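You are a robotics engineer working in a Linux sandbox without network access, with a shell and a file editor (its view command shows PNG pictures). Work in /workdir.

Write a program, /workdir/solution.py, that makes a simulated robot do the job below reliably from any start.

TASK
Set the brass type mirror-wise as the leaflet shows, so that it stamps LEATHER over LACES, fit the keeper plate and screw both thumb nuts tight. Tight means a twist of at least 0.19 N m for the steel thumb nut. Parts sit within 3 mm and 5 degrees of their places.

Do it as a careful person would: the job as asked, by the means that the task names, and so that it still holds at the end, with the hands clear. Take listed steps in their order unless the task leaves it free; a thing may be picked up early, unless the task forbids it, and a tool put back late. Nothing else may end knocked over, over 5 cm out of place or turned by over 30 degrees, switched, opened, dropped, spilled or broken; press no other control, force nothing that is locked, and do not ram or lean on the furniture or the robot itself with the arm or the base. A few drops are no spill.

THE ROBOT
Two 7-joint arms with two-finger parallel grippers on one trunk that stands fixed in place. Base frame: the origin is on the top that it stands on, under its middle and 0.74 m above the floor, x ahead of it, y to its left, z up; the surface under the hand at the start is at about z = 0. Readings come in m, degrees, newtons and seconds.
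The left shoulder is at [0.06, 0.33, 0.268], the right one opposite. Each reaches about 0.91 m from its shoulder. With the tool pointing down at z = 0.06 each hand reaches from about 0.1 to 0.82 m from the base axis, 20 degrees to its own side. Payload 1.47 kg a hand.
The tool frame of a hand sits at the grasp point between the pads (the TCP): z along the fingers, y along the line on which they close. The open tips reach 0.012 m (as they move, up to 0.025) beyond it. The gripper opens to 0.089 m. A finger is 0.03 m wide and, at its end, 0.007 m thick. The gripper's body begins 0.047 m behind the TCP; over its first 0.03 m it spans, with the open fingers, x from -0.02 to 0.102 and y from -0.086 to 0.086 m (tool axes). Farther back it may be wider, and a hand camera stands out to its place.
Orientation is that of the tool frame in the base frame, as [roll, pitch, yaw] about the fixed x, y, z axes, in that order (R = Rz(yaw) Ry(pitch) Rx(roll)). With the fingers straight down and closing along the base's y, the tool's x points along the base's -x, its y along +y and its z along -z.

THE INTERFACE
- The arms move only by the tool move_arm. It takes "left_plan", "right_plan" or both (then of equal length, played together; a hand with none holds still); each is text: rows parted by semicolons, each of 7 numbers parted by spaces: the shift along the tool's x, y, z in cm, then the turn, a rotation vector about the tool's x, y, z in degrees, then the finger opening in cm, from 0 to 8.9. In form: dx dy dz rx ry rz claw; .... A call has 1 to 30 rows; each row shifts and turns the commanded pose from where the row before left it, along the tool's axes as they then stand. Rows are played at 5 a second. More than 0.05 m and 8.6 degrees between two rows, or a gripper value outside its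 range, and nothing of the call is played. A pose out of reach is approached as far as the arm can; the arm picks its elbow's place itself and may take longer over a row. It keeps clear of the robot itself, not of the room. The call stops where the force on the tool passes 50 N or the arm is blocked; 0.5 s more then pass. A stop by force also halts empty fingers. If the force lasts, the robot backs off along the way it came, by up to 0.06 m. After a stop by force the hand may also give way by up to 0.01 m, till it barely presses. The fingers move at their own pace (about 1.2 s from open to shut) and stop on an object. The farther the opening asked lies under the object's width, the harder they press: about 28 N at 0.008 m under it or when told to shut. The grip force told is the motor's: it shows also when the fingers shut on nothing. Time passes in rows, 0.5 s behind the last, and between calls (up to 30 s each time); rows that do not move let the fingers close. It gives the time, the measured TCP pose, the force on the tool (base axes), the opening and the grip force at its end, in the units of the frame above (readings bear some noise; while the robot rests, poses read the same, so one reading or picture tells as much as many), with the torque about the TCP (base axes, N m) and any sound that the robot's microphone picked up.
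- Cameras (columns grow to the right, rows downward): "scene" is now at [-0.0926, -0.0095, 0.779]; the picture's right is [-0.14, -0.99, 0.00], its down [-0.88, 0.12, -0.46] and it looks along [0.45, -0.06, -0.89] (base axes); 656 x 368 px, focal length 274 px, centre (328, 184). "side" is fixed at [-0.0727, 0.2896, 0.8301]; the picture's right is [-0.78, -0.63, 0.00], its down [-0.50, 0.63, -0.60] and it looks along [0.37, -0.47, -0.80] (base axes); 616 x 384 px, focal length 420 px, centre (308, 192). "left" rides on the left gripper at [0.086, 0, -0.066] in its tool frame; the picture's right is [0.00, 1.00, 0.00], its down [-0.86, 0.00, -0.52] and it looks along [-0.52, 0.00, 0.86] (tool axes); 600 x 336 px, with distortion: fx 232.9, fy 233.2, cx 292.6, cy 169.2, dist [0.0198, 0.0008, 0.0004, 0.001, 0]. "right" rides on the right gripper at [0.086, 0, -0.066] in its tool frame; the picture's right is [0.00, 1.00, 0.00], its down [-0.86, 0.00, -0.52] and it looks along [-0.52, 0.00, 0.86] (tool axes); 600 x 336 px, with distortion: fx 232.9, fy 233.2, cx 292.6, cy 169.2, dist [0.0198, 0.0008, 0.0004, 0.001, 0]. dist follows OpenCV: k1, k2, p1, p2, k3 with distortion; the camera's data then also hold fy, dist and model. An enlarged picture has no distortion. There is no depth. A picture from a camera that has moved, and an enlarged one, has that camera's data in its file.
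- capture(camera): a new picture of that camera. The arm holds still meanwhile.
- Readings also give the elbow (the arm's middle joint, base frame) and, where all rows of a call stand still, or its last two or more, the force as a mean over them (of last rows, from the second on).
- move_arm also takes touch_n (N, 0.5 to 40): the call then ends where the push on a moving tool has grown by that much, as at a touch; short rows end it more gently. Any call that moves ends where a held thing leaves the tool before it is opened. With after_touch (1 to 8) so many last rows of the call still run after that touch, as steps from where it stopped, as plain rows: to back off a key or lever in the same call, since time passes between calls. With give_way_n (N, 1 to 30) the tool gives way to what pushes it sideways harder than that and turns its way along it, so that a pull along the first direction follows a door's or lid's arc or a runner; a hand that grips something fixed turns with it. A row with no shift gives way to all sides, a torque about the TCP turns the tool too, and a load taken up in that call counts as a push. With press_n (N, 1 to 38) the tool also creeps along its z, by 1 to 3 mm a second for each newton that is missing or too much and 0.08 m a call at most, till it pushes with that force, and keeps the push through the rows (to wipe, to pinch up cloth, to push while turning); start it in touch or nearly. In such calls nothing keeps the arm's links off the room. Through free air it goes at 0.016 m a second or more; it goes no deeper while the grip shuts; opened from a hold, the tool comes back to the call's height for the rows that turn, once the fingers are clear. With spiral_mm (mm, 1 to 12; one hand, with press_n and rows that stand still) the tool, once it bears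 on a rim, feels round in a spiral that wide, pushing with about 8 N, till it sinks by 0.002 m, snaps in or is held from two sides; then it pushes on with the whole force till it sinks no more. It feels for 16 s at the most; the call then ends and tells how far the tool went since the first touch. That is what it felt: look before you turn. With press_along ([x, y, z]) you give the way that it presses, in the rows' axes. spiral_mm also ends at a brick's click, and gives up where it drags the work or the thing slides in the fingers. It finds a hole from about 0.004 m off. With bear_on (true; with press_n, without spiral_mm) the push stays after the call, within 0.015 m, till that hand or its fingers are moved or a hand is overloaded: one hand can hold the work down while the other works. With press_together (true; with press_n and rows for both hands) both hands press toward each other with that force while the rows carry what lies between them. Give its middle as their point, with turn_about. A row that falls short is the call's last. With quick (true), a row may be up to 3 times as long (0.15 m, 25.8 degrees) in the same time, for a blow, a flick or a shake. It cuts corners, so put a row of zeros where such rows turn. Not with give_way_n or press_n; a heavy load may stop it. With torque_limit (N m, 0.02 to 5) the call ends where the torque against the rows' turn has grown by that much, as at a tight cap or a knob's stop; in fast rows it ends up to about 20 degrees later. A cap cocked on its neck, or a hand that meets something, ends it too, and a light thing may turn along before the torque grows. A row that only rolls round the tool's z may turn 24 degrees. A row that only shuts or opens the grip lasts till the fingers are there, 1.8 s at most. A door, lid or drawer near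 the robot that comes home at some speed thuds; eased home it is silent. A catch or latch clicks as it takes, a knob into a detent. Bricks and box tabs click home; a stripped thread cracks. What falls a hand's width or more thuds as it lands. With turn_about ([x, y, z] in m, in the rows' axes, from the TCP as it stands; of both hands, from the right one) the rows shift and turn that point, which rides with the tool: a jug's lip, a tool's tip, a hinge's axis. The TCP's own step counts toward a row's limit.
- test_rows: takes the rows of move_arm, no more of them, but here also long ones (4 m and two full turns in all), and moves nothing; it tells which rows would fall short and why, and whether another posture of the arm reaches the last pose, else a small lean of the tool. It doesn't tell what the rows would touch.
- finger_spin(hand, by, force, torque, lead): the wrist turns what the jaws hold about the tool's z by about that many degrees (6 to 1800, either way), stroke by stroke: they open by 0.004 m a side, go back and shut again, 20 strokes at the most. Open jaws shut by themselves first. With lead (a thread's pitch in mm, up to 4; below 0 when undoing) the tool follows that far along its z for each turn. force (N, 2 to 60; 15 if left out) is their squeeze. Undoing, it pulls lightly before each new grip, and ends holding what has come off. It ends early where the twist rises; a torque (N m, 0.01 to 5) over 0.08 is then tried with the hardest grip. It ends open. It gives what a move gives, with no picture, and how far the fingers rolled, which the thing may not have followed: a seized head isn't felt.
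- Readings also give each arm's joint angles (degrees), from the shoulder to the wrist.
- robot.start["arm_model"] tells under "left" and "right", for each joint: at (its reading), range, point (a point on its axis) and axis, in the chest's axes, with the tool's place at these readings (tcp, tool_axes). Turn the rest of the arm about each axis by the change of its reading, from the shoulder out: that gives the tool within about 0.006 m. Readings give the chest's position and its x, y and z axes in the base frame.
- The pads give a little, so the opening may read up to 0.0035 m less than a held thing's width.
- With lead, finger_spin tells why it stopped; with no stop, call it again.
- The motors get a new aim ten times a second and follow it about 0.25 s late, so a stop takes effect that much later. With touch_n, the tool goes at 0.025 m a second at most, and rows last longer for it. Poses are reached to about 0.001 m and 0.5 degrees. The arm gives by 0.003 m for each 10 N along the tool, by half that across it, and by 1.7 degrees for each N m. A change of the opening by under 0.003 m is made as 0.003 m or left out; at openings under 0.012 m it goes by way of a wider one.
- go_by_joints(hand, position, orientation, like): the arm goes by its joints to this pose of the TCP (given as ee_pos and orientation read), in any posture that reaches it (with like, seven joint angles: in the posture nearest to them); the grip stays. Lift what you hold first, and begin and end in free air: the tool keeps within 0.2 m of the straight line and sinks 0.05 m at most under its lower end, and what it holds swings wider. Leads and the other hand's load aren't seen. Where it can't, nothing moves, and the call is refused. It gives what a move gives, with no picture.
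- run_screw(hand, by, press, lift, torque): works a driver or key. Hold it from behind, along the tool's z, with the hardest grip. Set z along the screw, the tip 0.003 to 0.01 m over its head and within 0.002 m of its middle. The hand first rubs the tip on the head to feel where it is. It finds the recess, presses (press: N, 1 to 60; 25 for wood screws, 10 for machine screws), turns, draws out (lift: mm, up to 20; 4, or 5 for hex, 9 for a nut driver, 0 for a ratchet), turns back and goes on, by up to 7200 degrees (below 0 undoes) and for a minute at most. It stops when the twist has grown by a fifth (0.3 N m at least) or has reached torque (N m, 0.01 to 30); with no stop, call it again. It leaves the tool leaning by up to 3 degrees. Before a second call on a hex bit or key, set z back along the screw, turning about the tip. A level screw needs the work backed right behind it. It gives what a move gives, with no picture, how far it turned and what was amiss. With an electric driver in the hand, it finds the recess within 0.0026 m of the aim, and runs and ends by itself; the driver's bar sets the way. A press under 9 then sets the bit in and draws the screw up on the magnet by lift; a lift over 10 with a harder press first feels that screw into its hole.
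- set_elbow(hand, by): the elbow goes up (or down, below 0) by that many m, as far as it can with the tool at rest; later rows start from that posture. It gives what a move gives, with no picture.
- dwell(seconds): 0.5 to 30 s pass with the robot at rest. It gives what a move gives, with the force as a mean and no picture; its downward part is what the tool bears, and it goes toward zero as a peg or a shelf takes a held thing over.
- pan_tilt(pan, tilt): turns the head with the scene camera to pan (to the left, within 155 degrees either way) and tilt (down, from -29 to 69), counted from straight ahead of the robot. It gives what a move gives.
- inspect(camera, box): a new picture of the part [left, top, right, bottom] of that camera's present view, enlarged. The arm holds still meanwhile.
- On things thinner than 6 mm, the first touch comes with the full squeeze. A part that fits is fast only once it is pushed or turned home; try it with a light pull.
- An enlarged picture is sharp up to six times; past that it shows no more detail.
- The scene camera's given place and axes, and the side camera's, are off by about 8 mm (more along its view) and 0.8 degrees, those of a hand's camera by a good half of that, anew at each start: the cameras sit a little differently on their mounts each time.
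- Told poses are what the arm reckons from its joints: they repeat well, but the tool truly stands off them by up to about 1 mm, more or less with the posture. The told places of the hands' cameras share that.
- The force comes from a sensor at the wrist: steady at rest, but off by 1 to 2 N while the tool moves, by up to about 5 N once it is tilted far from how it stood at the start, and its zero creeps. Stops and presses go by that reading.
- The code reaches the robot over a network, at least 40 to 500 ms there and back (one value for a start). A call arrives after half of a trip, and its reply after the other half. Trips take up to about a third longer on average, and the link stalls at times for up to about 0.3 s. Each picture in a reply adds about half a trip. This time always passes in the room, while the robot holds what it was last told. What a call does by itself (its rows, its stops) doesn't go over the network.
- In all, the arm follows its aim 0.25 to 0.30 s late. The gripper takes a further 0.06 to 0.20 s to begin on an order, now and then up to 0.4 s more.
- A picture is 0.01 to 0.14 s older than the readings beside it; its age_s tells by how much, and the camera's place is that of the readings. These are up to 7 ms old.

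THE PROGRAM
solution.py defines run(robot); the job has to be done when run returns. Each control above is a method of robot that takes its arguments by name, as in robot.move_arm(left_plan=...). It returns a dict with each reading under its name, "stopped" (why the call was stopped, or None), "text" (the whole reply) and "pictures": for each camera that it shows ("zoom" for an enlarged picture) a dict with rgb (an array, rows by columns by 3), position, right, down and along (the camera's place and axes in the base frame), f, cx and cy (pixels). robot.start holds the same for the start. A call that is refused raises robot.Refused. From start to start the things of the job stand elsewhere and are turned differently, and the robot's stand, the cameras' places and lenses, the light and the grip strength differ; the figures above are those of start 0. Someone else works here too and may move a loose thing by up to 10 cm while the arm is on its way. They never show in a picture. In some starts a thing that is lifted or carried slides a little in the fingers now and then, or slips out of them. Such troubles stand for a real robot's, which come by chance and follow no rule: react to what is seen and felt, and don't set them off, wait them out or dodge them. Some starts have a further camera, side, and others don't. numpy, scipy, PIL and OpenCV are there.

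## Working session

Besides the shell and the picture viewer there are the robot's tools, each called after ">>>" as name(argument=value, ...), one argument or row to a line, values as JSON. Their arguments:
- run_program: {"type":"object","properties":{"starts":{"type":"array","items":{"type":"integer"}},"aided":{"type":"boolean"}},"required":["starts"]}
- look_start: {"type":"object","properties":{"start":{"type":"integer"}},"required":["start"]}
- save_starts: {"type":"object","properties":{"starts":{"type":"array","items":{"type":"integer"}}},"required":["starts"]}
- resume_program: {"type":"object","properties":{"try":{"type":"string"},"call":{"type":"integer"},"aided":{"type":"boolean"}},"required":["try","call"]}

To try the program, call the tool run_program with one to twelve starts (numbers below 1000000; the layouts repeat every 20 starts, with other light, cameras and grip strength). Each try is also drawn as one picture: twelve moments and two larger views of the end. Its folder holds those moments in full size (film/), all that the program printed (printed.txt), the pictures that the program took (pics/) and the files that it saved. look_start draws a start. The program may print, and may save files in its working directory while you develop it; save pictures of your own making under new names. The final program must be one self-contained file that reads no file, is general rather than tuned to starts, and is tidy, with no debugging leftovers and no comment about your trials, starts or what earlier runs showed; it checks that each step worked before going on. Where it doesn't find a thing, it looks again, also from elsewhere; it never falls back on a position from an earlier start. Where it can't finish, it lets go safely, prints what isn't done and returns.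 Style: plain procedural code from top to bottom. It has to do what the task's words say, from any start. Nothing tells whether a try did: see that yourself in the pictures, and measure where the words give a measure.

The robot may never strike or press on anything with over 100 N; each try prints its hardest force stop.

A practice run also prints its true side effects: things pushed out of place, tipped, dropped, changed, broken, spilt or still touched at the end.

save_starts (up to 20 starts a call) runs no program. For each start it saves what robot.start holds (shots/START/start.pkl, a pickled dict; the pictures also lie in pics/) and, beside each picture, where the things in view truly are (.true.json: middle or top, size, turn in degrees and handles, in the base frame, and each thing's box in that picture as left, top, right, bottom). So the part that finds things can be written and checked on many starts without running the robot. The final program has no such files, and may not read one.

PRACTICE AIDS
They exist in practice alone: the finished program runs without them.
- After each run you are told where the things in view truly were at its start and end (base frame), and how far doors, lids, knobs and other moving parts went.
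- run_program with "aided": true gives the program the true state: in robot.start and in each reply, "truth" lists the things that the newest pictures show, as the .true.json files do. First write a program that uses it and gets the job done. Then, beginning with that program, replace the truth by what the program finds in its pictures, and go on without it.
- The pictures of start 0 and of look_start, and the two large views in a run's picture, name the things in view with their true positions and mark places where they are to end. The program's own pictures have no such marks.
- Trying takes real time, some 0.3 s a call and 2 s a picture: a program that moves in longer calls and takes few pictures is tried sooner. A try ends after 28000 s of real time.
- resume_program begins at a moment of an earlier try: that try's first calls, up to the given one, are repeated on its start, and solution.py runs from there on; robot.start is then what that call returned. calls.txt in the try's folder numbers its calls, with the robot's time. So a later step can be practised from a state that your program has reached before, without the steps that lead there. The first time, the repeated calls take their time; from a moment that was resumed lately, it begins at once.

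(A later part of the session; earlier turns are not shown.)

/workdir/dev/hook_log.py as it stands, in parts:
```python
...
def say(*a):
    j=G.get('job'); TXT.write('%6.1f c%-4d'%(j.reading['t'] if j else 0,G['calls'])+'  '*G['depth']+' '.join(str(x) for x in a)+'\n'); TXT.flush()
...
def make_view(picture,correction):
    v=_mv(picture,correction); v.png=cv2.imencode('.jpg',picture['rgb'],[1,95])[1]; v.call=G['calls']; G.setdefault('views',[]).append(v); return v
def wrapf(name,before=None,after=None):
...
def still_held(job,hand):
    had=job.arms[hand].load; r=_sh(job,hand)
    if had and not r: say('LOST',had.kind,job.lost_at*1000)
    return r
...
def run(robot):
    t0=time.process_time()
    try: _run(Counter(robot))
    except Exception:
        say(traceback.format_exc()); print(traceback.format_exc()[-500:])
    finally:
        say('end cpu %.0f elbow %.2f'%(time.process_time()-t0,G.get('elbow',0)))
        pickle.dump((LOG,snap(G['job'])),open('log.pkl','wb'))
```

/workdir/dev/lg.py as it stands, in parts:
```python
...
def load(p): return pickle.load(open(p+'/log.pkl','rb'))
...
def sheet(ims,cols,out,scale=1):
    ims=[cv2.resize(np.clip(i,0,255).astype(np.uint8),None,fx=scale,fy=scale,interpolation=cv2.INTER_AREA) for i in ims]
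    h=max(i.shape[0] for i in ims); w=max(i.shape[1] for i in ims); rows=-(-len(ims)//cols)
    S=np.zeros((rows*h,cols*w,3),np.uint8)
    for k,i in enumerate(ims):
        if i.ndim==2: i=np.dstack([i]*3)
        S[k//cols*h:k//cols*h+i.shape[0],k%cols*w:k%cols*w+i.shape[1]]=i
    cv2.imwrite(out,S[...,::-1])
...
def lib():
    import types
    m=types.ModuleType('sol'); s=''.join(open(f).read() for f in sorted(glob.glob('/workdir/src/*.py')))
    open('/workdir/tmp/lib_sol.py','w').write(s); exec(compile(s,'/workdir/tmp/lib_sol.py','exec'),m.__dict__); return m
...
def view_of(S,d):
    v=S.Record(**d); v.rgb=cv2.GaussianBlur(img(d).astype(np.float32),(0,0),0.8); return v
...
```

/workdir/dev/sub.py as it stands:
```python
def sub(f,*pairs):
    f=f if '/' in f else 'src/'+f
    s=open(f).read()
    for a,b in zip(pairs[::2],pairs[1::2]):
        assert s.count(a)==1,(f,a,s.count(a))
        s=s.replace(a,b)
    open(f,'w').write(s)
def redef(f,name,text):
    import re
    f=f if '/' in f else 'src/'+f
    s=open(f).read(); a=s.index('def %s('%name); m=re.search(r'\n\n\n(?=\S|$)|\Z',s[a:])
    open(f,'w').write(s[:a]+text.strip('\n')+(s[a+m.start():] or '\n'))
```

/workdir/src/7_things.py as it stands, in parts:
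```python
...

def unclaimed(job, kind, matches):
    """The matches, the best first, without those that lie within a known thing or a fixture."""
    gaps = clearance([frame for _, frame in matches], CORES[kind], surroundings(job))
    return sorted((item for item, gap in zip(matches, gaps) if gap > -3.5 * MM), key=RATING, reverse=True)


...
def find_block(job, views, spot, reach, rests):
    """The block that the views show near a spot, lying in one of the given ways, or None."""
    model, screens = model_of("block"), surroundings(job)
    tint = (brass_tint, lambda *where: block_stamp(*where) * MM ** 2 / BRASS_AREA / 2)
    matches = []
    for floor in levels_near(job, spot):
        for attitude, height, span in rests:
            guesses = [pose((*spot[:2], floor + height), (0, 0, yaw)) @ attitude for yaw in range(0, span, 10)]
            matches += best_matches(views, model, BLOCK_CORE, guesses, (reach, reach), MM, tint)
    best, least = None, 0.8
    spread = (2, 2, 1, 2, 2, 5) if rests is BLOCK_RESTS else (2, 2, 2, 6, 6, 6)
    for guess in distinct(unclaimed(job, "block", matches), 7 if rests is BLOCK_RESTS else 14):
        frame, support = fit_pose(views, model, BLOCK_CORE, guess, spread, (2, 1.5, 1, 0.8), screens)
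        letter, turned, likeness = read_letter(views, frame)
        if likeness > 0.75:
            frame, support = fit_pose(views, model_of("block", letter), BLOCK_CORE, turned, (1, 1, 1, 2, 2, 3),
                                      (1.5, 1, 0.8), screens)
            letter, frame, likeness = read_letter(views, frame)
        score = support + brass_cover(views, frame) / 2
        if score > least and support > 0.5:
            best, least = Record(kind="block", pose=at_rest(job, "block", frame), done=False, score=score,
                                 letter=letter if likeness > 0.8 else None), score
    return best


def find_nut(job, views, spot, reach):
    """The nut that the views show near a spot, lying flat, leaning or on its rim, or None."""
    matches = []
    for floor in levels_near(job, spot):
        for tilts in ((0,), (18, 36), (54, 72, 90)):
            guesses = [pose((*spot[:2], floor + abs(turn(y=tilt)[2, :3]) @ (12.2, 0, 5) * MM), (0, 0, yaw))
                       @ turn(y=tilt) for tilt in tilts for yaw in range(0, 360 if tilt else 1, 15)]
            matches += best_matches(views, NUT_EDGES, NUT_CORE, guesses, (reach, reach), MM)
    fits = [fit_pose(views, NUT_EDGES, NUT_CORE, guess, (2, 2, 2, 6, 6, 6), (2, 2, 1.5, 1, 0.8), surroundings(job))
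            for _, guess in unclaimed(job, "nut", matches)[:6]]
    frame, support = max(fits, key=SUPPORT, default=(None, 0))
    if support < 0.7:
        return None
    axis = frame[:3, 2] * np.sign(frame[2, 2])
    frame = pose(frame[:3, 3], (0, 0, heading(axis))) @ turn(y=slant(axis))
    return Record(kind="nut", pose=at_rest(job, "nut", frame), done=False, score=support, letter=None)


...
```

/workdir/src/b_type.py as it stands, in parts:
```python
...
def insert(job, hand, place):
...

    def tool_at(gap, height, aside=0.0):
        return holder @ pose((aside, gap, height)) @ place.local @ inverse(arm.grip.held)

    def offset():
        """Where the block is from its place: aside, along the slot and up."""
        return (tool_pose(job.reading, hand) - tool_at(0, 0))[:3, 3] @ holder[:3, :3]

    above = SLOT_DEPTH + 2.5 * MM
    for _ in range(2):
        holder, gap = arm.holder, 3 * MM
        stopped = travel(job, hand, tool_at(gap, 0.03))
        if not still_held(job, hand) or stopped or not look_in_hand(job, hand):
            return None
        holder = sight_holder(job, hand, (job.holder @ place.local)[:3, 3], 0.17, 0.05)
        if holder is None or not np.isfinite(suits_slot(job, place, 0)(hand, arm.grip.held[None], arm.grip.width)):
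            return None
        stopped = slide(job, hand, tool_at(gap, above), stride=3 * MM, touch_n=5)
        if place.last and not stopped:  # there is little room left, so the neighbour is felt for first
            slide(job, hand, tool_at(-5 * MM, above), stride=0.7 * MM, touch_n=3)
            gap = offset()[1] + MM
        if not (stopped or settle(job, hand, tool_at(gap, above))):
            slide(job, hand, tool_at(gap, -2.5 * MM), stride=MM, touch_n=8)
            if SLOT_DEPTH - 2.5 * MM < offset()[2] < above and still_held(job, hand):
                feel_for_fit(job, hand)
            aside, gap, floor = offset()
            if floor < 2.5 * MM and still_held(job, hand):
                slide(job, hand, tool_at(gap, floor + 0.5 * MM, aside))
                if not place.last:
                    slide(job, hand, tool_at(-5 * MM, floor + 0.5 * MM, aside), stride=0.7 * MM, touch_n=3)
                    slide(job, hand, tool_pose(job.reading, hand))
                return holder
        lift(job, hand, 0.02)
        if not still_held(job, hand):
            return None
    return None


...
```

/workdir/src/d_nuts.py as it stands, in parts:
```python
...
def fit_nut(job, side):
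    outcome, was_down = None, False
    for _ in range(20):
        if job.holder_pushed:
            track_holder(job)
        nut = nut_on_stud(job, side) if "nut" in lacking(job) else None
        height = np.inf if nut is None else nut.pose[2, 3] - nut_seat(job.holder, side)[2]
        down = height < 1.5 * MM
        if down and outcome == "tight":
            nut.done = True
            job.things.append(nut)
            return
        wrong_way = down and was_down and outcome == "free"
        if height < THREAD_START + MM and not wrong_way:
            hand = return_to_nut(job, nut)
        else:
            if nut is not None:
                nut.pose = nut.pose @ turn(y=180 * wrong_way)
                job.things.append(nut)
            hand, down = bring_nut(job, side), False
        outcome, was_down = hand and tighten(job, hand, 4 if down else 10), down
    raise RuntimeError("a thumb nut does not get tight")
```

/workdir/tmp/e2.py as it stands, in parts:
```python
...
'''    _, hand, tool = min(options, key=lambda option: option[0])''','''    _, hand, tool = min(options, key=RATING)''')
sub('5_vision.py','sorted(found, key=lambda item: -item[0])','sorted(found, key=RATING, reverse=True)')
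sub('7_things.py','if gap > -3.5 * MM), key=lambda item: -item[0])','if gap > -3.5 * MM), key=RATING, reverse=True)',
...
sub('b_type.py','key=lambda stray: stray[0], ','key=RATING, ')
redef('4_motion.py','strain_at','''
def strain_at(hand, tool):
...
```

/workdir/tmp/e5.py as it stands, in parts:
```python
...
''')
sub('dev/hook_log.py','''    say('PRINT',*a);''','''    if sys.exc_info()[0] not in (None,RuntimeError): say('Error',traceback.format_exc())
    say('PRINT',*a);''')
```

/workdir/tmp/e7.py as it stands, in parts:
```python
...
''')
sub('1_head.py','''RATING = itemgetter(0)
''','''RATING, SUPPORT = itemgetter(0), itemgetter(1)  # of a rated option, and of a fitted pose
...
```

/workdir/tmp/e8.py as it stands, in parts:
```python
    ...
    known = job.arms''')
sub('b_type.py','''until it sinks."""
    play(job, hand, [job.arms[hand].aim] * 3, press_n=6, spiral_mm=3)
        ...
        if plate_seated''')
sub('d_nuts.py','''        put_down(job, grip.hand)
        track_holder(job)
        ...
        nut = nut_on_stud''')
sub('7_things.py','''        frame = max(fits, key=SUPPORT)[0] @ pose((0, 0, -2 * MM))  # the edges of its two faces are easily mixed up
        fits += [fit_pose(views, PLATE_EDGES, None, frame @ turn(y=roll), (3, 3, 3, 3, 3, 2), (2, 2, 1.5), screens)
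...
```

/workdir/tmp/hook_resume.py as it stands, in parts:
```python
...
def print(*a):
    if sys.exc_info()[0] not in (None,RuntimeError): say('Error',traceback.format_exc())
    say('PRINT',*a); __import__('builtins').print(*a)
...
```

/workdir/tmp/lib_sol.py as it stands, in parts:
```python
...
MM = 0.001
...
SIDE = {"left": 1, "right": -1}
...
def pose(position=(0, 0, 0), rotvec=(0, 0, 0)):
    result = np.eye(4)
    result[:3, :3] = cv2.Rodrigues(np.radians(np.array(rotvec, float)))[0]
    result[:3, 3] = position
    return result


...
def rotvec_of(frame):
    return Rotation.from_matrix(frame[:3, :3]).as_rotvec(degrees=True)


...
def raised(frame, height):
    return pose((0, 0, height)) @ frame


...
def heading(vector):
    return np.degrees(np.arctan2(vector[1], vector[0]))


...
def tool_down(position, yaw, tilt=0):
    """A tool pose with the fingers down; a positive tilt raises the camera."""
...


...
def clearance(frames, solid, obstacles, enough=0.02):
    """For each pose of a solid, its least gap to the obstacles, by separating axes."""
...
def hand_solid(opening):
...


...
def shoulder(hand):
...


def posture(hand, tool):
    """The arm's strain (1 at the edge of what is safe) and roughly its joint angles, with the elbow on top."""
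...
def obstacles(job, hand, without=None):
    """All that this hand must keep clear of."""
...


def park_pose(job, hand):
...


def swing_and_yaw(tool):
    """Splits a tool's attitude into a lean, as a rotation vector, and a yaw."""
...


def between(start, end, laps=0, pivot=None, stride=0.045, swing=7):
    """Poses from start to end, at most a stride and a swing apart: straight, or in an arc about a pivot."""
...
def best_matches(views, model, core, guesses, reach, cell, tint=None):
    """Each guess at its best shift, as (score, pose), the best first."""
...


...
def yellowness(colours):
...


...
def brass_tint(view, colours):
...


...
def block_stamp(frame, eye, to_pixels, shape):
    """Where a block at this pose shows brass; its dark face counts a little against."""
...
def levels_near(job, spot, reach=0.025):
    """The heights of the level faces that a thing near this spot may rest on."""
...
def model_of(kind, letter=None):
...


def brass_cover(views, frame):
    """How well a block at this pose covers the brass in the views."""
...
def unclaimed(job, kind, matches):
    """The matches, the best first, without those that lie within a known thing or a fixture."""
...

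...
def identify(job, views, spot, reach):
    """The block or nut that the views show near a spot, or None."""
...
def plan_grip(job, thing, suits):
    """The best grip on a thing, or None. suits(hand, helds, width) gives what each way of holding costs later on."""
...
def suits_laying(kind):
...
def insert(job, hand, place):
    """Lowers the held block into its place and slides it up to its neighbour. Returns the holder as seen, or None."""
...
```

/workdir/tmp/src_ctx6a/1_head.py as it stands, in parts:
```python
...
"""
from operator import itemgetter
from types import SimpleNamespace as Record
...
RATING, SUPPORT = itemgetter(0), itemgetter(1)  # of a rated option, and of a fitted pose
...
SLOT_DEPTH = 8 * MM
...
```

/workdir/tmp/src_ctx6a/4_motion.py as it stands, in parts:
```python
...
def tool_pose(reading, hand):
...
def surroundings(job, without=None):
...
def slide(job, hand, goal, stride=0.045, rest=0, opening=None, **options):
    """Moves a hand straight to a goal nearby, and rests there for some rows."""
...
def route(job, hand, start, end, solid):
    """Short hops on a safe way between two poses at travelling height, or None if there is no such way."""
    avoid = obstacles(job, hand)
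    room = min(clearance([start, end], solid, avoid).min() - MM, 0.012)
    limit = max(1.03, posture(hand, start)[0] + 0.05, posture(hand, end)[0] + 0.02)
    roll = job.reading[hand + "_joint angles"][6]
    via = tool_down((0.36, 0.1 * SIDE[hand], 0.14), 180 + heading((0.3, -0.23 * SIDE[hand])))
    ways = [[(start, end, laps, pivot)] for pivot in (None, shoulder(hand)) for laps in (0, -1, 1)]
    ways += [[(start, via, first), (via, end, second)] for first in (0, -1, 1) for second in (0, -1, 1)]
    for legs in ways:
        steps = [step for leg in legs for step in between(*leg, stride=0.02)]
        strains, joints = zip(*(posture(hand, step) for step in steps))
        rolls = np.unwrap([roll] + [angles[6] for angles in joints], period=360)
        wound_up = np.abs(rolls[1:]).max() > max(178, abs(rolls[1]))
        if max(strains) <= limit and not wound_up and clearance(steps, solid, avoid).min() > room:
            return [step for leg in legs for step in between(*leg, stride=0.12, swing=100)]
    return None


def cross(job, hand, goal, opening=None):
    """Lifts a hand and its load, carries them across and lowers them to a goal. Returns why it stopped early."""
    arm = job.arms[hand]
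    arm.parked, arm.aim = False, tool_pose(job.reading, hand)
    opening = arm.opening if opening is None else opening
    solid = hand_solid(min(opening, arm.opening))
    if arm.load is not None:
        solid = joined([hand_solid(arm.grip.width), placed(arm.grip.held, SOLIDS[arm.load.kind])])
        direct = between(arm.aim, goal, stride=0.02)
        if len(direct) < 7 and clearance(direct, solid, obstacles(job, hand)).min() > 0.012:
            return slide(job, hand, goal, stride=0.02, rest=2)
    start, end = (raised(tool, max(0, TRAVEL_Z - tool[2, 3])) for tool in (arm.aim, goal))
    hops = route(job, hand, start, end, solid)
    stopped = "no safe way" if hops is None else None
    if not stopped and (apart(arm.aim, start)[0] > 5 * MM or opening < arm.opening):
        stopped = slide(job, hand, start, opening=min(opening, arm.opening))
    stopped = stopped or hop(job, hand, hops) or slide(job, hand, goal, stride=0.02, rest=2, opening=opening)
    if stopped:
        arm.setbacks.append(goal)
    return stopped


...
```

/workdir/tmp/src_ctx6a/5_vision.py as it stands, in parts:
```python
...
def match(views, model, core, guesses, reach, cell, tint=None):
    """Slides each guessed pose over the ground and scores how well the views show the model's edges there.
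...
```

```bash
cd /workdir && awk '$1>1090 && $1<1260' runs/025_start212/log.txt | cut -c1-170 | grep -v "sits True"; echo; awk '$1>1840' runs/025_start212/log.txt | cut -c1-170 | grep -v "sits True\| spin "
```

```text
1126.2 c750   in hand True shift [ 1.8 -0.2  0.1] rot [ 0.   0.2 -0. ] sup 0.76 
1126.2 c751   = sight_holder [0.1 0.  0. ] [ 0.  -0.   0.1] sup 0.98 
1136.1 c756     move left {'touch_n': 8} err [-0.1 -0.1  5.4] F [0.  0.1 1.6] w18.0 TOUCH
1141.0 c761   in hand True shift [ 0.2 -0.   0.1] rot [ 0.   0.8 -0.1] sup 0.85 
1141.0 c762   = sight_holder [ 0.3  0.  -0. ] [ 0. -0.  0.] sup 0.98 
1150.9 c767     move left {'touch_n': 8} err [-0.   0.1  5.4] F [-0.1  0.2  1.6] w18.0 TOUCH
1152.1 c768   = insert FAILED
1152.1 c768   put_down left
1157.2 c773     in hand True shift [ 0.1 -0.   0. ] rot [0.  0.5 0. ] sup 0.80 
1162.2 c775       move left {'touch_n': 4} err [ 0.1 -0.1  6.8] F [ 0.1 -0.9  1.3] w18.0 TOUCH
1176.4 c787     = examine [ 326.9 -120. ] -> block A [ 326.3 -122.6   26.2] tilt0 yaw-119.4 s1.16
1176.4 c787   review_type 
1189.4 c795     = track_holder [0. 0. 0.] [ 0.  0. -0.]
1199.7 c804     sits False R None like 0.00 sup 1.00 [-1.5 -0.3  0. ] [0.  0.  0.1]
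1209.5 c813     sits False R None like 0.00 sup 0.00 [0. 0. 0.] [ 0. -0. -0.]
1218.9 c822   = review_type True
1218.9 c822 work_on letter 2 of LACES
1218.9 c822   pick block A [ 326.3 -122.6   26.2] tilt0 yaw-119.4 s1.16 | left w18 open27 tilt0 cost1.0 held [-11.    0.   23.1]
1236.6 c833       move left {'touch_n': 10} err [-0.5  0.2  0.4] F [ 0.1 -0.8  0. ] w18.0 
1238.0 c834   = pick True w18.0
1243.3 c839   in hand True shift [ 0.9 -0.4 -0. ] rot [-0. -0. -0.] sup 0.86 
1243.3 c840   = sight_holder [0.3 0.  0. ] [ 0.  -0.   0.1] sup 0.98 
1253.4 c845     move left {'touch_n': 8} err [-0.2 -0.4  2.5] F [-0.8  0.2  3.9] w18.0 
1256.5 c847     move left {'touch_n': 3} err [-0.1  5.8  0.3] F [-0.1  0.3  0.5] w18.0 TOUCH

1863.5 c1134    move left {'touch_n': 10} err [0.2 0.2 0.4] F [ 0.2 -1.6  0.6] w23.1 
1865.4 c1135    move left {} err [-0.1  0.1  0.9] F [ 0.4 -1.3  1.1] w16.3 stopped in row 3 (left hand): the held thing left the tool; the commanded pose is now the measu
1865.4 c1135  LOST nut [327.4 317.6  59.5]
1865.4 c1135= pick False w16.3
1866.7 c1136  move left {} err [-1.1  0.  -7.3] F [ 0.4 -1.7  0.9] w16.3 stopped in row 1 (left hand): the held thing left the tool; the commanded pose is now the measure
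1866.7 c1136= cross stopped in row 1 (left hand): the held thing left the tool; the commanded pose is now the measured one
1876.8 c1144= nut_on_stud None
1891.9 c1155= examine [327.4 317.6] -> nut None [329.2 317.   19. ] tilt0 yaw159.0 s0.89
1891.9 c1155pick nut None [329.2 317.   19. ] tilt0 yaw159.0 s0.89 | left w25 open34 tilt0 cost1.3 held [ 0.  0. 23.]
1918.8 c1165    move left {'touch_n': 10} err [-0.5  0.1 -0.6] F [ 0.5 -1.4  0.8] w23.1 
1920.3 c1166= pick True w23.1
1920.3 c1166start_nut 1
1925.7 c1169  = cross stopped (left hand): the held thing left the tool; the commanded pose is now the measured one
1925.7 c1169  LOST nut [342.2 134.   93.5]
1925.7 c1169= start_nut False
1925.7 c1169put_down left
1933.4 c1176= track_holder [0. 0. 0.] [ 0.  0. -0.]
1961.0 c1195= nut_on_stud None
1971.1 c1204= examine [342.2 134. ] -> nut None [341.9 148.   19. ] tilt0 yaw45.4 s0.80
1971.1 c1204rearrange nut None [341.9 148.   19. ] tilt0 yaw45.4 s0.80
1971.1 c1204  pick nut None [341.9 148.   19. ] tilt0 yaw45.4 s0.80 | right w25 open34 tilt0 cost1.1 held [-8.  0. 23.]
2010.2 c1215      move right {'touch_n': 10} err [-0.1 -0.9 -0.8] F [-0.5  1.5 -0.7] w23.1 
2012.5 c1216  = pick True w23.1
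2012.5 c1216  put_down right
2014.4 c1218    in hand True shift [ 0.4 -0.1 -0. ] rot [-0.  -0.1 -0. ] sup 0.94 
2020.2 c1220      move right {'touch_n': 4} err [-0.2  0.3  4. ] F [-0.5  1.4 -0.1] w23.1 TOUCH
2035.5 c1232    = examine [348.9 209.6] -> nut None [349.  208.8  19. ] tilt0 yaw80.7 s0.94
2035.5 c1232pick nut None [349.  208.8  19. ] tilt0 yaw80.7 s0.94 | right w25 open34 tilt0 cost1.2 held [ 0.  0. 23.]
2058.2 c1242    move right {'touch_n': 10} err [-1.1 -0.3 -0.9] F [-0.5  1.2 -1.1] w23.1 
2059.7 c1243= pick True w23.1
2059.7 c1243start_nut 1
2061.4 c1244    move right {} err [ 1.  18.4 -4.1] F [-0.4  1.6 -0.5] w17.2 stopped in row 5 (right hand): the held thing left the tool; the commanded pose is now the mea
2061.4 c1244  = cross stopped in row 5 (right hand): the held thing left the tool; the commanded pose is now the measured one
2061.4 c1244  LOST nut [342.9 136.3  69.9]
2061.4 c1244= start_nut False
2061.4 c1244put_down right
2070.8 c1253= track_holder [0. 0. 0.] [ 0.  0. -0.]
2081.4 c1262= nut_on_stud None
2091.0 c1271= examine [342.9 136.3] -> None
2091.0 c1271overviews False
2133.6 c1292= examine [388.1 168.2] -> nut None [385.6 169.2  19. ] tilt0 yaw93.5 s0.88
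2133.6 c1292pick nut None [385.6 169.2  19. ] tilt0 yaw93.5 s0.88 | right w25 open34 tilt0 cost1.2 held [-0.  0. 23.]
2155.8 c1302    move right {'touch_n': 10} err [ 0.4  0.5 -0.6] F [-0.5  1.4 -1.2] w24.8 
2157.2 c1303= pick True w24.8
2157.2 c1303start_nut 1
2162.0 c1307  in hand True shift [-0.2 -0.2 -0. ] rot [-0.  -0.1 -0. ] sup 0.89 
2162.0 c1308  = sight_holder [ 0.3 -0.5 -0. ] [0.  0.  0.1] sup 1.00 
2176.3 c1316  in hand True shift [-0.  0. -0.] rot [-0.  0. -0.] sup 0.90 
2176.3 c1316= start_nut False
2176.3 c1316put_down right
2178.8 c1318  in hand True shift [0. 0. 0.] rot [-0.  0. -0.] sup 0.92 
2184.6 c1320    move right {'touch_n': 4} err [-0.6  0.7  3.9] F [-0.6  1.7  0. ] w24.8 TOUCH
2198.2 c1332  = examine [318.3 180.2] -> nut None [318.  179.9  19. ] tilt180 yaw173.4 s0.90
2212.0 c1340= track_holder [0. 0. 0.] [ 0.  0. -0.]
2212.0 c1340rearrange nut None [318.  179.9  19. ] tilt180 yaw173.4 s0.90
2212.0 c1340  pick nut None [318.  179.9  19. ] tilt180 yaw173.4 s0.90 | left w25 open34 tilt60 cost40.6 held [-12.5  -0.   23. ]
2250.6 c1359      move left {'touch_n': 10} err [-1.  -0.5 -0.4] F [ 1.5 -1.   0.6] w23.1 
2252.0 c1360      move left {} err [-0.6 -0.6 -0. ] F [ 1.8 -0.6  0.5] w17.7 stopped in row 3 (left hand): the held thing left the tool; the commanded pose is now the mea
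2252.0 c1360    LOST nut [316.6 180.2  59.1]
2252.0 c1360  = pick False w17.7
2279.3 c1379= nut_on_stud None
2290.5 c1388= examine [316.6 180.2] -> nut None [317.9 179.8  19. ] tilt0 yaw53.0 s0.86
2290.5 c1388pick nut None [317.9 179.8  19. ] tilt0 yaw53.0 s0.86 | right w25 open34 tilt0 cost1.2 held [ 0.  0. 23.]
2315.3 c1398    move right {'touch_n': 10} err [-0.2  0.5  0.1] F [-0.6  1.6 -0.8] w23.1 
2316.7 c1399= pick True w23.1
2316.7 c1399start_nut 1
2318.8 c1401  in hand True shift [ 0.5 -0.2 -0. ] rot [-0. -0. -0.] sup 0.94 
2318.8 c1402  = sight_holder [ 0.1 -0.8 -0. ] [0.  0.  0.1] sup 1.00 
2332.9 c1410  in hand True shift [ 0. -0. -0.] rot [-0. -0. -0.] sup 0.93 
2332.9 c1410= start_nut False
2332.9 c1410put_down right
2335.4 c1412  in hand True shift [-0.  -0.1 -0. ] rot [-0.  0. -0.] sup 0.96 
2341.1 c1414    move right {'touch_n': 4} err [ 0.5 -0.2  3.8] F [-0.6  1.8  0. ] w23.1 TOUCH
2354.5 c1426  = examine [378.3 178.9] -> nut None [379.  177.8  19. ] tilt180 yaw-138.5 s0.93
2367.9 c1433= track_holder [0. 0. 0.] [ 0.  0. -0.]
2367.9 c1433rearrange nut None [379.  177.8  19. ] tilt180 yaw-138.5 s0.93
2367.9 c1433  pick nut None [379.  177.8  19. ] tilt180 yaw-138.5 s0.93 | left w25 open34 tilt65 cost37.2 held [-12.5   0.   23. ]
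2407.0 c1451      move left {'touch_n': 10} err [-0.3  0.2  0.6] F [ 2.1 -0.5  0.2] w23.1 
2408.4 c1452  = pick True w23.1
2408.4 c1452  put_down left
2414.8 c1456    in hand True shift [-0.6 -0.2 -0.7] rot [0.  0.7 0. ] sup 0.86 
2420.8 c1458      move left {'touch_n': 4} err [ 0.3 -0.3  2.3] F [ 1.8 -2.3  1.7] w23.1 TOUCH
2436.6 c1470    = examine [394.6 238.6] -> nut None [393.6 235.8  25.9] tilt91 yaw74.6 s0.91
2436.6 c1470rearrange nut None [393.6 235.8  25.9] tilt91 yaw74.6 s0.91
2436.6 c1470  pick nut None [393.6 235.8  25.9] tilt91 yaw74.6 s0.91 | left w25 open34 tilt15 cost3.7 held [-11.  -0.  23.]
2464.4 c1481      move left {'touch_n': 10} err [ 0.2 -1.  -0.4] F [ 1.5 -1.2  0.3] w23.1 
2465.8 c1482  = pick True w23.1
2465.8 c1482  put_down left
2471.7 c1486    in hand True shift [ 0.9 -0.3 -0. ] rot [-0.   0.3 -0.1] sup 0.80 
2477.2 c1488      move left {'touch_n': 4} err [0.5 0.2 3.3] F [ 2.  -2.1  1.6] w23.1 TOUCH
2494.7 c1501    = examine [395.9 298.6] -> nut None [395.7 297.2  19. ] tilt0 yaw-68.0 s0.91
2494.7 c1501pick nut None [395.7 297.2  19. ] tilt0 yaw-68.0 s0.91 | left w25 open34 tilt0 cost1.2 held [-0. -0. 23.]
2517.5 c1511    move left {'touch_n': 10} err [-0.6 -0.  -0.8] F [ 1.8 -1.4  0.1] w24.8 
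2519.0 c1512= pick True w24.8
2519.0 c1512start_nut 1
2524.3 c1517  in hand True shift [ 0.6 -0.3 -0. ] rot [-0.  -0.1 -0. ] sup 0.88 
2524.3 c1518  = sight_holder [-0.1 -0.7 -0. ] [ 0. -0.  0.] sup 1.00 
2534.0 c1523    move left {'touch_n': 5} err [0.2 0.1 8.2] F [ 1.9 -1.1  0.7] w24.8 TOUCH
2539.8 c1524    move left {'press_n': 6, 'spiral_mm': 3} err [-0.2  0.7 -2.8] F [ 2.  -1.4  0.5] w24.5 stopped in row 3 (left hand): it sank and bears again, or is held f
2539.8 c1524= start_nut True
2539.8 c1524tighten left
2762.1 c1549= tighten tight
2769.1 c1555= track_holder [-0.5 -1.1 -0. ] [-0.   0.   0.4]
2796.3 c1574= nut_on_stud nut None [340.5 116.5  38.9] tilt1 yaw0.0 s0.85
2796.3 c1574PRINT The type is set, the keeper plate is on and both thumb nuts are tight.
2807.2 c1581end cpu 426 elbow -0.45
```

```bash
cd /workdir && cat > tmp/t_route.py <<'EOF'
import sys; sys.path.insert(0,'dev')
from lg import *
S=lib(); np.set_printoptions(precision=2,suppress=True,linewidth=200)
L,_=load('runs/025_start211')
e=[x for x in L if x[0]=='work_on' and x[1]<=552][-1]; job=e[3][2]
th=[t for t in job.things if abs(t.pose[0,3]-.52)<.005 and t.pose[1,3]<-.19][0]
g=S.plan_grip(job,th,S.suits_laying('block')); print(g.hand,g.cost,g.tool[:3,3],S.swing_and_yaw(g.tool))
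hand=g.hand; start=S.park_pose(job,hand); end=S.raised(g.tool,S.TRAVEL_Z-g.tool[2,3]); solid=S.hand_solid(g.opening)
avoid=S.obstacles(job,hand); print('room',S.clearance([start,end],solid,avoid),S.posture(hand,start),S.posture(hand,end))
via=S.tool_down((0.36,0.1*S.SIDE[hand],0.14),180+S.heading((0.3,-0.23*S.SIDE[hand])))
ways=[[(start,end,laps,pivot)] for pivot in (None,S.shoulder(hand)) for laps in (0,-1,1)]
ways+=[[(start,via,f),(via,end,s)] for f in (0,-1,1) for s in (0,-1,1)]
for legs in ways:
    steps=[s for leg in legs for s in S.between(*leg,stride=0.02)]
    st,j=zip(*(S.posture(hand,s) for s in steps)); rolls=np.unwrap([-30]+[a[6] for a in j],period=360); c=S.clearance(steps,solid,avoid)
    print('%.2f'%max(st),'%.0f'%np.abs(rolls).max(),'%.4f'%c.min(),c.argmin(),len(c))
EOF
python3 tmp/t_route.py
```

```text
right 7.3366156721114555 [ 0.53 -0.2   0.04] (array([ 4.03, 14.45,  0.  ]), np.float64(164.41536868424762))
room [0.02 0.  ] (np.float64(0.4704221140011943), [np.float64(-30.258174868103037), np.float64(-21.906815534112752), 0, np.float64(143.30396156621785), 0, np.float64(58.6028539678949), np.float64(-30.25817486810303)]) (np.float64(0.3986179450005686), [np.float64(12.526040063746333), np.float64(20.480439130118924), 0, np.float64(108.09711318766055), 0, np.float64(64.92162083994997), np.float64(23.994769938105524)])
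0.47 30 -0.0102 16 18
0.47 384 -0.0012 47 54
0.47 336 -0.0113 41 50
0.48 30 -0.0183 18 24
0.48 384 -0.0069 44 54
0.48 336 -0.0188 40 50
0.61 30 0.0008 29 31
0.61 384 -0.0085 78 81
0.61 336 0.0019 63 65
0.61 384 0.0008 55 57
0.61 744 -0.0085 104 107
0.61 360 0.0019 89 91
0.61 360 0.0008 65 67
0.61 360 -0.0085 114 117
0.61 696 0.0019 99 101
```

```bash
cd /workdir && grep -h "pick nut" -A3 runs/0{19,2}*/log.txt | grep "= pick" | sed 's/.*= pick //' | sort | uniq -c; grep -h "LOST" runs/0{19,22,25}*/log.txt | awk '{print $4}' | sort | uniq -c;  grep -h "pick block" runs/0{19,22,25}*/log.txt | wc -l; grep -h "pick nut" runs/0{19,22,25}*/log.txt | wc -l
cat > tmp/t_ex.py <<'EOF'
import sys,time; sys.path.insert(0,'dev')
from lg import *
S=lib(); np.set_printoptions(precision=1,suppress=True,linewidth=200)
r=sys.argv[1]; L,_=load(r); ims=[]
fp=S.fit_pose
def fit_pose(views,model,core,guess,*a):
    f,s=fp(views,model,core,guess,*a)
    if '-v' in sys.argv: print('   fit',guess[:3,3]*1000,S.rotvec_of(guess),'->',f[:3,3]*1000,S.rotvec_of(f),'%.2f'%s,'cover %.2f'%S.brass_cover(views,f))
    return f,s
S.fit_pose=fit_pose
for tag,call,views,extra in L:
    if tag=='look' and str(call) in sys.argv[2:]:
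        vs=[view_of(S,d) for d in views]; t=time.time(); job=extra[1]
        print([(t.letter,t.done) for t in job.things])
        p=S.identify(job,vs,extra[0],0.02); print(call,p and (p.kind,p.letter,p.pose[:3,3]*1000,p.score))
        ims+=[v.rgb for v in vs]
sheet(ims[:6],3,'tmp/m.png',0.8)
EOF
python3 tmp/t_ex.py runs/025_start213 370 -v
```

```text
      6 False w24.3
      7 True w23.1
     25 True w23.2
      1 True w23.3
      1 True w23.6
      2 True w23.9
      2 True w24.3
      1 True w24.4
      2 True w24.5
      1 True w24.7
     14 True w24.8
      6 block
      4 nut
249
36
[(None, False), (None, False), (None, False), (None, False), ('H', False), (None, False), (None, False), (None, False), ('C', False), ('T', False), (None, False), ('L', False), ('L', True), ('E', True)]
   fit [365.4   2.7  38. ] [-69.3  69.3  69.3] -> [365.2   2.3  38.1] [-69.1  70.3  69.6] 0.48 cover 0.02
   fit [365.4   1.7  32.5] [  11.7 -133.3 -110.7] -> [365.6   2.2  32.6] [  13.7 -130.8 -113.7] 0.33 cover 0.09
   fit [367.4   1.7  38. ] [ 0. 90.  0.] -> [367.6   1.5  39.1] [ 1.8 91.7  1.1] 0.42 cover -0.03
   fit [367.6   1.5  39.1] [ 1.8 91.7  1.1] -> [367.6   1.4  38.9] [ 2.6 91.6  0.3] 0.37 cover -0.02
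   fit [365.4   0.7  32.5] [99.5 17.5 14.6] -> [365.7   0.4  32.3] [98.2 18.6 14.5] 0.32 cover 0.09
   fit [364.4   0.7  34.2] [103.2 147.4   0. ] -> [364.6   0.8  34.3] [-104.  -146.5   -0.6] 0.29 cover 0.03
   fit [367.4   1.7  40.5] [100.3   8.8   7.3] -> [368.    2.   40.3] [101.7  11.1   7.9] 0.41 cover -0.05
   fit [367.4   1.7  42.2] [115.7 137.9   0. ] -> [367.4   1.5  42.4] [115.  137.4   0.5] 0.35 cover -0.14
   fit [365.4   3.7  35.1] [ 55.8  55.8 -76.9] -> [365.5   3.6  36. ] [ 55.6  54.1 -78.1] 0.49 cover -0.03
   fit [382.4 -20.3  42.2] [ 0. 90.  0.] -> [381.9 -20.9  43. ] [ 0.3 94.1 -0.3] 0.37 cover -0.47
   fit [382.4 -20.3  42.2] [-127.3    0.   127.3] -> [381.9 -20.9  43. ] [-122.5    0.4  131.6] 0.37 cover -0.61
   fit [364.4  -2.3  35.1] [-64.8  49.7  89.2] -> [364.9  -1.8  36.5] [-69.4  49.6  89.6] 0.49 cover 0.01
   fit [383.4 -19.3  42.2] [-119.3   15.7  119.3] -> [382.5 -19.5  43.1] [-119.     9.8  125.2] 0.30 cover -0.63
   fit [383.4 -19.3  42.2] [ 11.8  89.4 -11.8] -> [382.5 -19.5  43.1] [ 7.8 92.7 -7.2] 0.30 cover -0.50
   fit [364.4   1.7  33.5] [  0.  127.3 127.3] -> [364.8   2.6  34.8] [  0.7 122.1 131.4] 0.52 cover 0.08
   fit [365.4  -0.3  33.2] [105.   0.   0.] -> [365.5  -0.8  33.4] [101.8   2.2   2.7] 0.35 cover 0.16
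   fit [366.4   2.7  32.2] [ -9.2 104.7   7. ] -> [365.8   2.2  31.6] [ -4.9 106.8   5.9] 0.38 cover 0.11
   fit [365.4   2.7  38. ] [-69.3  69.3  69.3] -> [365.2   2.3  38. ] [-69.   70.3  69.6] 0.49 cover 0.02
   fit [364.4   2.7  32.9] [-51.8  61.7  67.5] -> [364.6   2.7  33. ] [-56.3  61.1  68.1] 0.37 cover 0.07
   fit [364.4   1.7  32.7] [-61.5 -80.2 -80.2] -> [364.5   2.4  33.1] [-60.4 -75.7 -83.2] 0.37 cover 0.10
   fit [366.4   2.7  36. ] [-84.9 -30.9 -15.7] -> [366.6   2.7  35.3] [-83.5 -25.  -16.6] 0.42 cover 0.05
   fit [367.4   1.7  38. ] [ 0. 90.  0.] -> [367.5   1.5  39.2] [ 2.  92.2  1.3] 0.41 cover -0.03
   fit [367.5   1.5  39.2] [ 2.  92.2  1.3] -> [367.6   1.4  38.9] [ 2.6 92.3  0.8] 0.37 cover -0.02
   fit [367.4   1.7  35.4] [119.3 119.3 -15.7] -> [367.1   1.1  36.2] [118.7 118.  -19.3] 0.40 cover -0.12
   fit [363.4   2.7  36. ] [ -40.4 -111.1 -116.4] -> [363.7   3.   36. ] [ -36.2 -110.9 -120.7] 0.42 cover 0.08
   fit [366.4   1.7  35.7] [-110.4  110.4   29.6] -> [365.8   2.6  34.9] [-108.4  112.9   39.8] 0.42 cover 0.06
   fit [365.4   2.7  35. ] [-11.8 134.6   4.9] -> [365.1   3.2  35.1] [ -6.  136.3   8.2] 0.36 cover 0.11
   fit [365.4   0.7  33.2] [103.8  18.3  14. ] -> [365.6   0.6  32.5] [104.2  20.3  17.3] 0.33 cover 0.08
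   fit [364.4   3.7  46.8] [35.2 35.2 84.9] -> [364.7   3.7  46.6] [34.7 33.1 84.9] 0.34 cover 0.02
370 None
```

View /workdir/tmp/m.png

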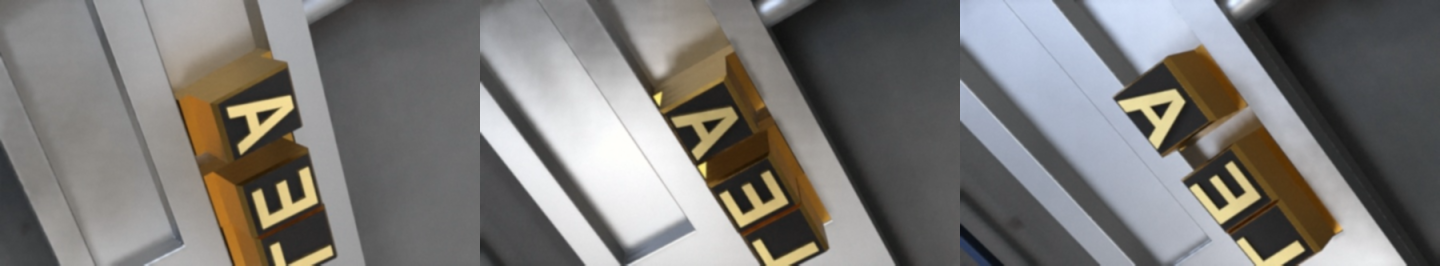

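```bash
cd /workdir && cat > tmp/t_ex2.py <<'EOF'
import sys,time; sys.path.insert(0,'dev')
from lg import *
S=lib(); np.set_printoptions(precision=1,suppress=True,linewidth=200); MM=.001
r=sys.argv[1]; L,_=load(r); ims=[]
for tag,call,views,extra in L:
    if tag=='look' and str(call) in sys.argv[2:]:
        vs=[view_of(S,d) for d in views]; job=extra[1]; spot=extra[0]; reach=.02
        tint=(S.brass_tint,lambda *w:S.block_stamp(*w)*MM**2/S.BRASS_AREA/2)
        for T in (tint,None):
          for floor in S.levels_near(job,spot):
            for k,(att,h,span) in enumerate(S.BLOCK_RESTS):
                g=[S.pose((*spot[:2],floor+h),(0,0,y))@att for y in range(0,span,10)]
                m=S.unclaimed(job,'block',S.best_matches(vs,S.model_of('block'),S.BLOCK_CORE,g,(reach,reach),MM,T))
                print(T is not None,floor,k,[('%.2f'%s,f[:2,3]*1000,round(S.heading(f[:3,0]))) for s,f in m[:2]])
        for v in vs:
            print(np.percentile(S.yellowness(v.rgb[::8,::8]),55))
            ims.append(np.dstack([S.brass_tint(v,v.rgb)*127+127]*3))
sheet(ims[:6],3,'tmp/m.png',0.8)
EOF
python3 tmp/t_ex2.py runs/025_start213 370
```

```text
True 0.014 0 []
True 0.014 1 []
True 0.014 2 []
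True 0.014 3 []
True 0.022 0 []
True 0.022 1 [('0.21', array([364.4,   0.7]), 110)]
True 0.022 2 []
True 0.022 3 [('0.28', array([365.4,   1.7]), -170), ('0.22', array([365.4,   0.7]), 20)]
True 0.03 0 []
True 0.03 1 [('0.17', array([367.4,   1.7]), 100), ('0.10', array([367.4,   0.7]), 110)]
True 0.03 2 [('0.33', array([365.4,   2.7]), 90), ('0.27', array([367.4,   1.7]), 0)]
True 0.03 3 [('0.17', array([367.4,   1.7]), 10), ('0.14', array([366.4,   1.7]), 20)]
True 0.046 0 [('0.12', array([370.4, -13.3]), 10), ('0.12', array([370.4, -11.3]), 70)]
True 0.046 1 [('-0.06', array([356.4, -11.3]), 0), ('-0.07', array([349.4,  11.7]), 10)]
True 0.046 2 [('0.02', array([361.4, -12.3]), 0), ('-0.03', array([363.4, -11.3]), -10)]
True 0.046 3 [('-0.01', array([349.4,   6.7]), 90), ('-0.03', array([349.4,   6.7]), 100)]
False 0.014 0 []
False 0.014 1 []
False 0.014 2 []
False 0.014 3 []
False 0.022 0 [('0.19', array([364.4,   3.7]), 20)]
False 0.022 1 [('0.37', array([367.4,   4.7]), 90), ('0.30', array([367.4,   4.7]), 80)]
False 0.022 2 [('0.30', array([366.4,   1.7]), 0), ('0.28', array([365.4,   2.7]), 10)]
False 0.022 3 [('0.24', array([365.4,   0.7]), 10), ('0.23', array([364.4,   2.7]), -170)]
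False 0.03 0 [('0.09', array([356.4,   4.7]), 140), ('0.09', array([367.4,   0.7]), 120)]
False 0.03 1 [('0.24', array([368.4,   0.7]), 100), ('0.20', array([367.4,   0.7]), 110)]
False 0.03 2 [('0.33', array([365.4,   2.7]), 90), ('0.29', array([367.4,   1.7]), 0)]
False 0.03 3 [('0.21', array([367.4,   1.7]), 10), ('0.17', array([367.4,   1.7]), 20)]
False 0.046 0 [('0.15', array([362.4, -16.3]), 90), ('0.15', array([379.4,  -1.3]), 100)]
False 0.046 1 [('0.20', array([365.4, -15.3]), 90), ('0.20', array([365.4, -15.3]), 100)]
False 0.046 2 [('0.21', array([360.4, -12.3]), 180), ('0.21', array([361.4, -12.3]), 0)]
False 0.046 3 [('0.22', array([361.4, -16.3]), -90), ('0.20', array([364.4, -16.3]), 90)]
0.0057930266
0.0
-0.016790714
```

```bash
cd /workdir && cat > tmp/e9.py <<'EOF'
import sys; sys.path.insert(0,'dev')
from sub import *
redef('5_vision.py','best_matches','''
def best_matches(views, model, core, guesses, reach, cell, tint=None, taken=()):
    """Each guess at its best shift that keeps it off the places taken, as (score, pose), the best first."""
    scores, shifts = match(views, model, core, guesses, reach, cell, tint)
    found = []
    for score, guess in zip(scores, guesses):
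        for place in taken:
            score[np.linalg.norm(guess[:3, 3] + shifts - place, axis=-1) < 9.5 * MM] = -1
        found.append((float(score.max()), pose(shifts.reshape(-1, 3)[score.argmax()]) @ guess))
    return sorted(found, key=RATING, reverse=True)
''')
sub('7_things.py','''def unclaimed(job''','''def places_taken(job, spot):
    return [thing.pose[:3, 3] for thing in job.things
            if thing.kind != "plate" and np.linalg.norm(thing.pose[:3, 3] - spot) < 0.08]


def unclaimed(job''',
"guesses, (reach, reach), MM, tint)","guesses, (reach, reach), MM, tint, taken)",
"    model, screens = model_of(\"block\"), surroundings(job)\n","    model, screens, taken = model_of(\"block\"), surroundings(job), places_taken(job, spot)\n",
"NUT_CORE, guesses, (reach, reach), MM)","NUT_CORE, guesses, (reach, reach), MM, None, taken)",
'''or on its rim, or None."""
    matches = []
''','''or on its rim, or None."""
    matches, taken = [], places_taken(job, spot)
''')
sub('4_motion.py','''    ways += [[(start, via, first)''','''    backed = [pose((-0.07, 0, 0.02)) @ tool for tool in (start, end)]  # away from the leaflet
    ways += [[(start, backed[0]), (*backed, laps), (backed[1], end)] for laps in (0, -1, 1)]
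    ways += [[(start, via, first)''',
'''    ways += [[(start, via, first), (via, end, second)] for first in (0, -1, 1) for second in (0, -1, 1)]
''','''    for first, second in np.ndindex(3, 3):
        out, back = (0, -1, 1)[first], (0, -1, 1)[second]
        ways += [[(start, via, out), (via, end, back)],
                 [(start, backed[0]), (backed[0], via, out), (via, backed[1], back), (backed[1], end)]]
''',
'''        arm.setbacks.append(goal)
''','''        arm.setbacks += [goal] * (5 if hops is None else 1)
''')
sub('4_motion.py','''    for first, second in np.ndindex(3, 3):
        out, back = (0, -1, 1)[first], (0, -1, 1)[second]
''','''    for out, back in product((0, -1, 1), repeat=2):
''')
sub('1_head.py','from operator import itemgetter','from itertools import product\nfrom operator import itemgetter')
sub('b_type.py','''    above = SLOT_DEPTH + 2.5 * MM
''','''    above, sunk = SLOT_DEPTH + 2.5 * MM, SLOT_DEPTH - 2.5 * MM
''',"if SLOT_DEPTH - 2.5 * MM < offset()[2] < above and","if sunk < offset()[2] < above and",
'''            if floor < 2.5 * MM and still_held(job, hand):
                slide(job, hand, tool_at(gap, floor + 0.5 * MM, aside))
                if not place.last:
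                    slide(job, hand, tool_at(-5 * MM, floor + 0.5 * MM, aside), stride=0.7 * MM, touch_n=3)
                    slide(job, hand, tool_pose(job.reading, hand))
                return holder
''','''            if floor < sunk and still_held(job, hand):
                slide(job, hand, tool_at(gap, floor + 0.5 * MM, aside))
                for _ in range(0 if place.last else 3):  # rubbing on the way can feel like the neighbour
                    slide(job, hand, tool_at(-5 * MM, floor + 0.5 * MM, aside), stride=0.7 * MM, touch_n=3)
                    slide(job, hand, tool_pose(job.reading, hand))
                    if offset()[1] < 2 * MM:
                        break
                return holder
''')
sub('d_nuts.py','for _ in range(20):','for _ in range(30):')
s=open('dev/hook_log.py').read()
s=s.replace("G.setdefault('views',[]).append(v)","G['views']=[v]").replace("say('end cpu %.0f elbow %.2f'%(time.process_time()-t0,G.get('elbow',0)))","say('end cpu %.0f elbow %.2f peak MB %d'%(time.process_time()-t0,G.get('elbow',0),__import__('resource').getrusage(0).ru_maxrss/1024))")
open('dev/hook_log.py','w').write(s)
EOF
python3 tmp/e9.py && python3 dev/build.py dev/hook_log.py && python3 tmp/t_ex.py runs/025_start213 370 && sed -n '/^def route/,/^    return None/p' src/4_motion.py && cat >> tmp/t_route.py <<'EOF'
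job.reading={hand+'_joint angles':[0]*6+[-30]}
r=S.route(job,hand,start,end,solid); print([p[:3,3] for p in r])
EOF
python3 tmp/t_route.py | tail -1
```

```text
[(None, False), (None, False), (None, False), (None, False), ('H', False), (None, False), (None, False), (None, False), ('C', False), ('T', False), (None, False), ('L', False), ('L', True), ('E', True)]
370 ('block', 'A', array([365. ,   4.4,  34.2]), np.float32(1.0325085))
def route(job, hand, start, end, solid):
    """Short hops on a safe way between two poses at travelling height, or None if there is no such way."""
    avoid = obstacles(job, hand)
    room = min(clearance([start, end], solid, avoid).min() - MM, 0.012)
    limit = max(1.03, posture(hand, start)[0] + 0.05, posture(hand, end)[0] + 0.02)
    roll = job.reading[hand + "_joint angles"][6]
    via = tool_down((0.36, 0.1 * SIDE[hand], 0.14), 180 + heading((0.3, -0.23 * SIDE[hand])))
    ways = [[(start, end, laps, pivot)] for pivot in (None, shoulder(hand)) for laps in (0, -1, 1)]
    backed = [pose((-0.07, 0, 0.02)) @ tool for tool in (start, end)]  # away from the leaflet
    ways += [[(start, backed[0]), (*backed, laps), (backed[1], end)] for laps in (0, -1, 1)]
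    for out, back in product((0, -1, 1), repeat=2):
        ways += [[(start, via, out), (via, end, back)],
                 [(start, backed[0]), (backed[0], via, out), (via, backed[1], back), (backed[1], end)]]
    for legs in ways:
        steps = [step for leg in legs for step in between(*leg, stride=0.02)]
        strains, joints = zip(*(posture(hand, step) for step in steps))
        rolls = np.unwrap([roll] + [angles[6] for angles in joints], period=360)
        wound_up = np.abs(rolls[1:]).max() > max(178, abs(rolls[1]))
        if max(strains) <= limit and not wound_up and clearance(steps, solid, avoid).min() > room:
            return [step for leg in legs for step in between(*leg, stride=0.12, swing=100)]
    return None
[array([ 0.29, -0.51,  0.22]), array([ 0.35, -0.4 ,  0.19]), array([ 0.4 , -0.3 ,  0.16]), array([ 0.46, -0.2 ,  0.14]), array([ 0.53, -0.2 ,  0.12])]
```

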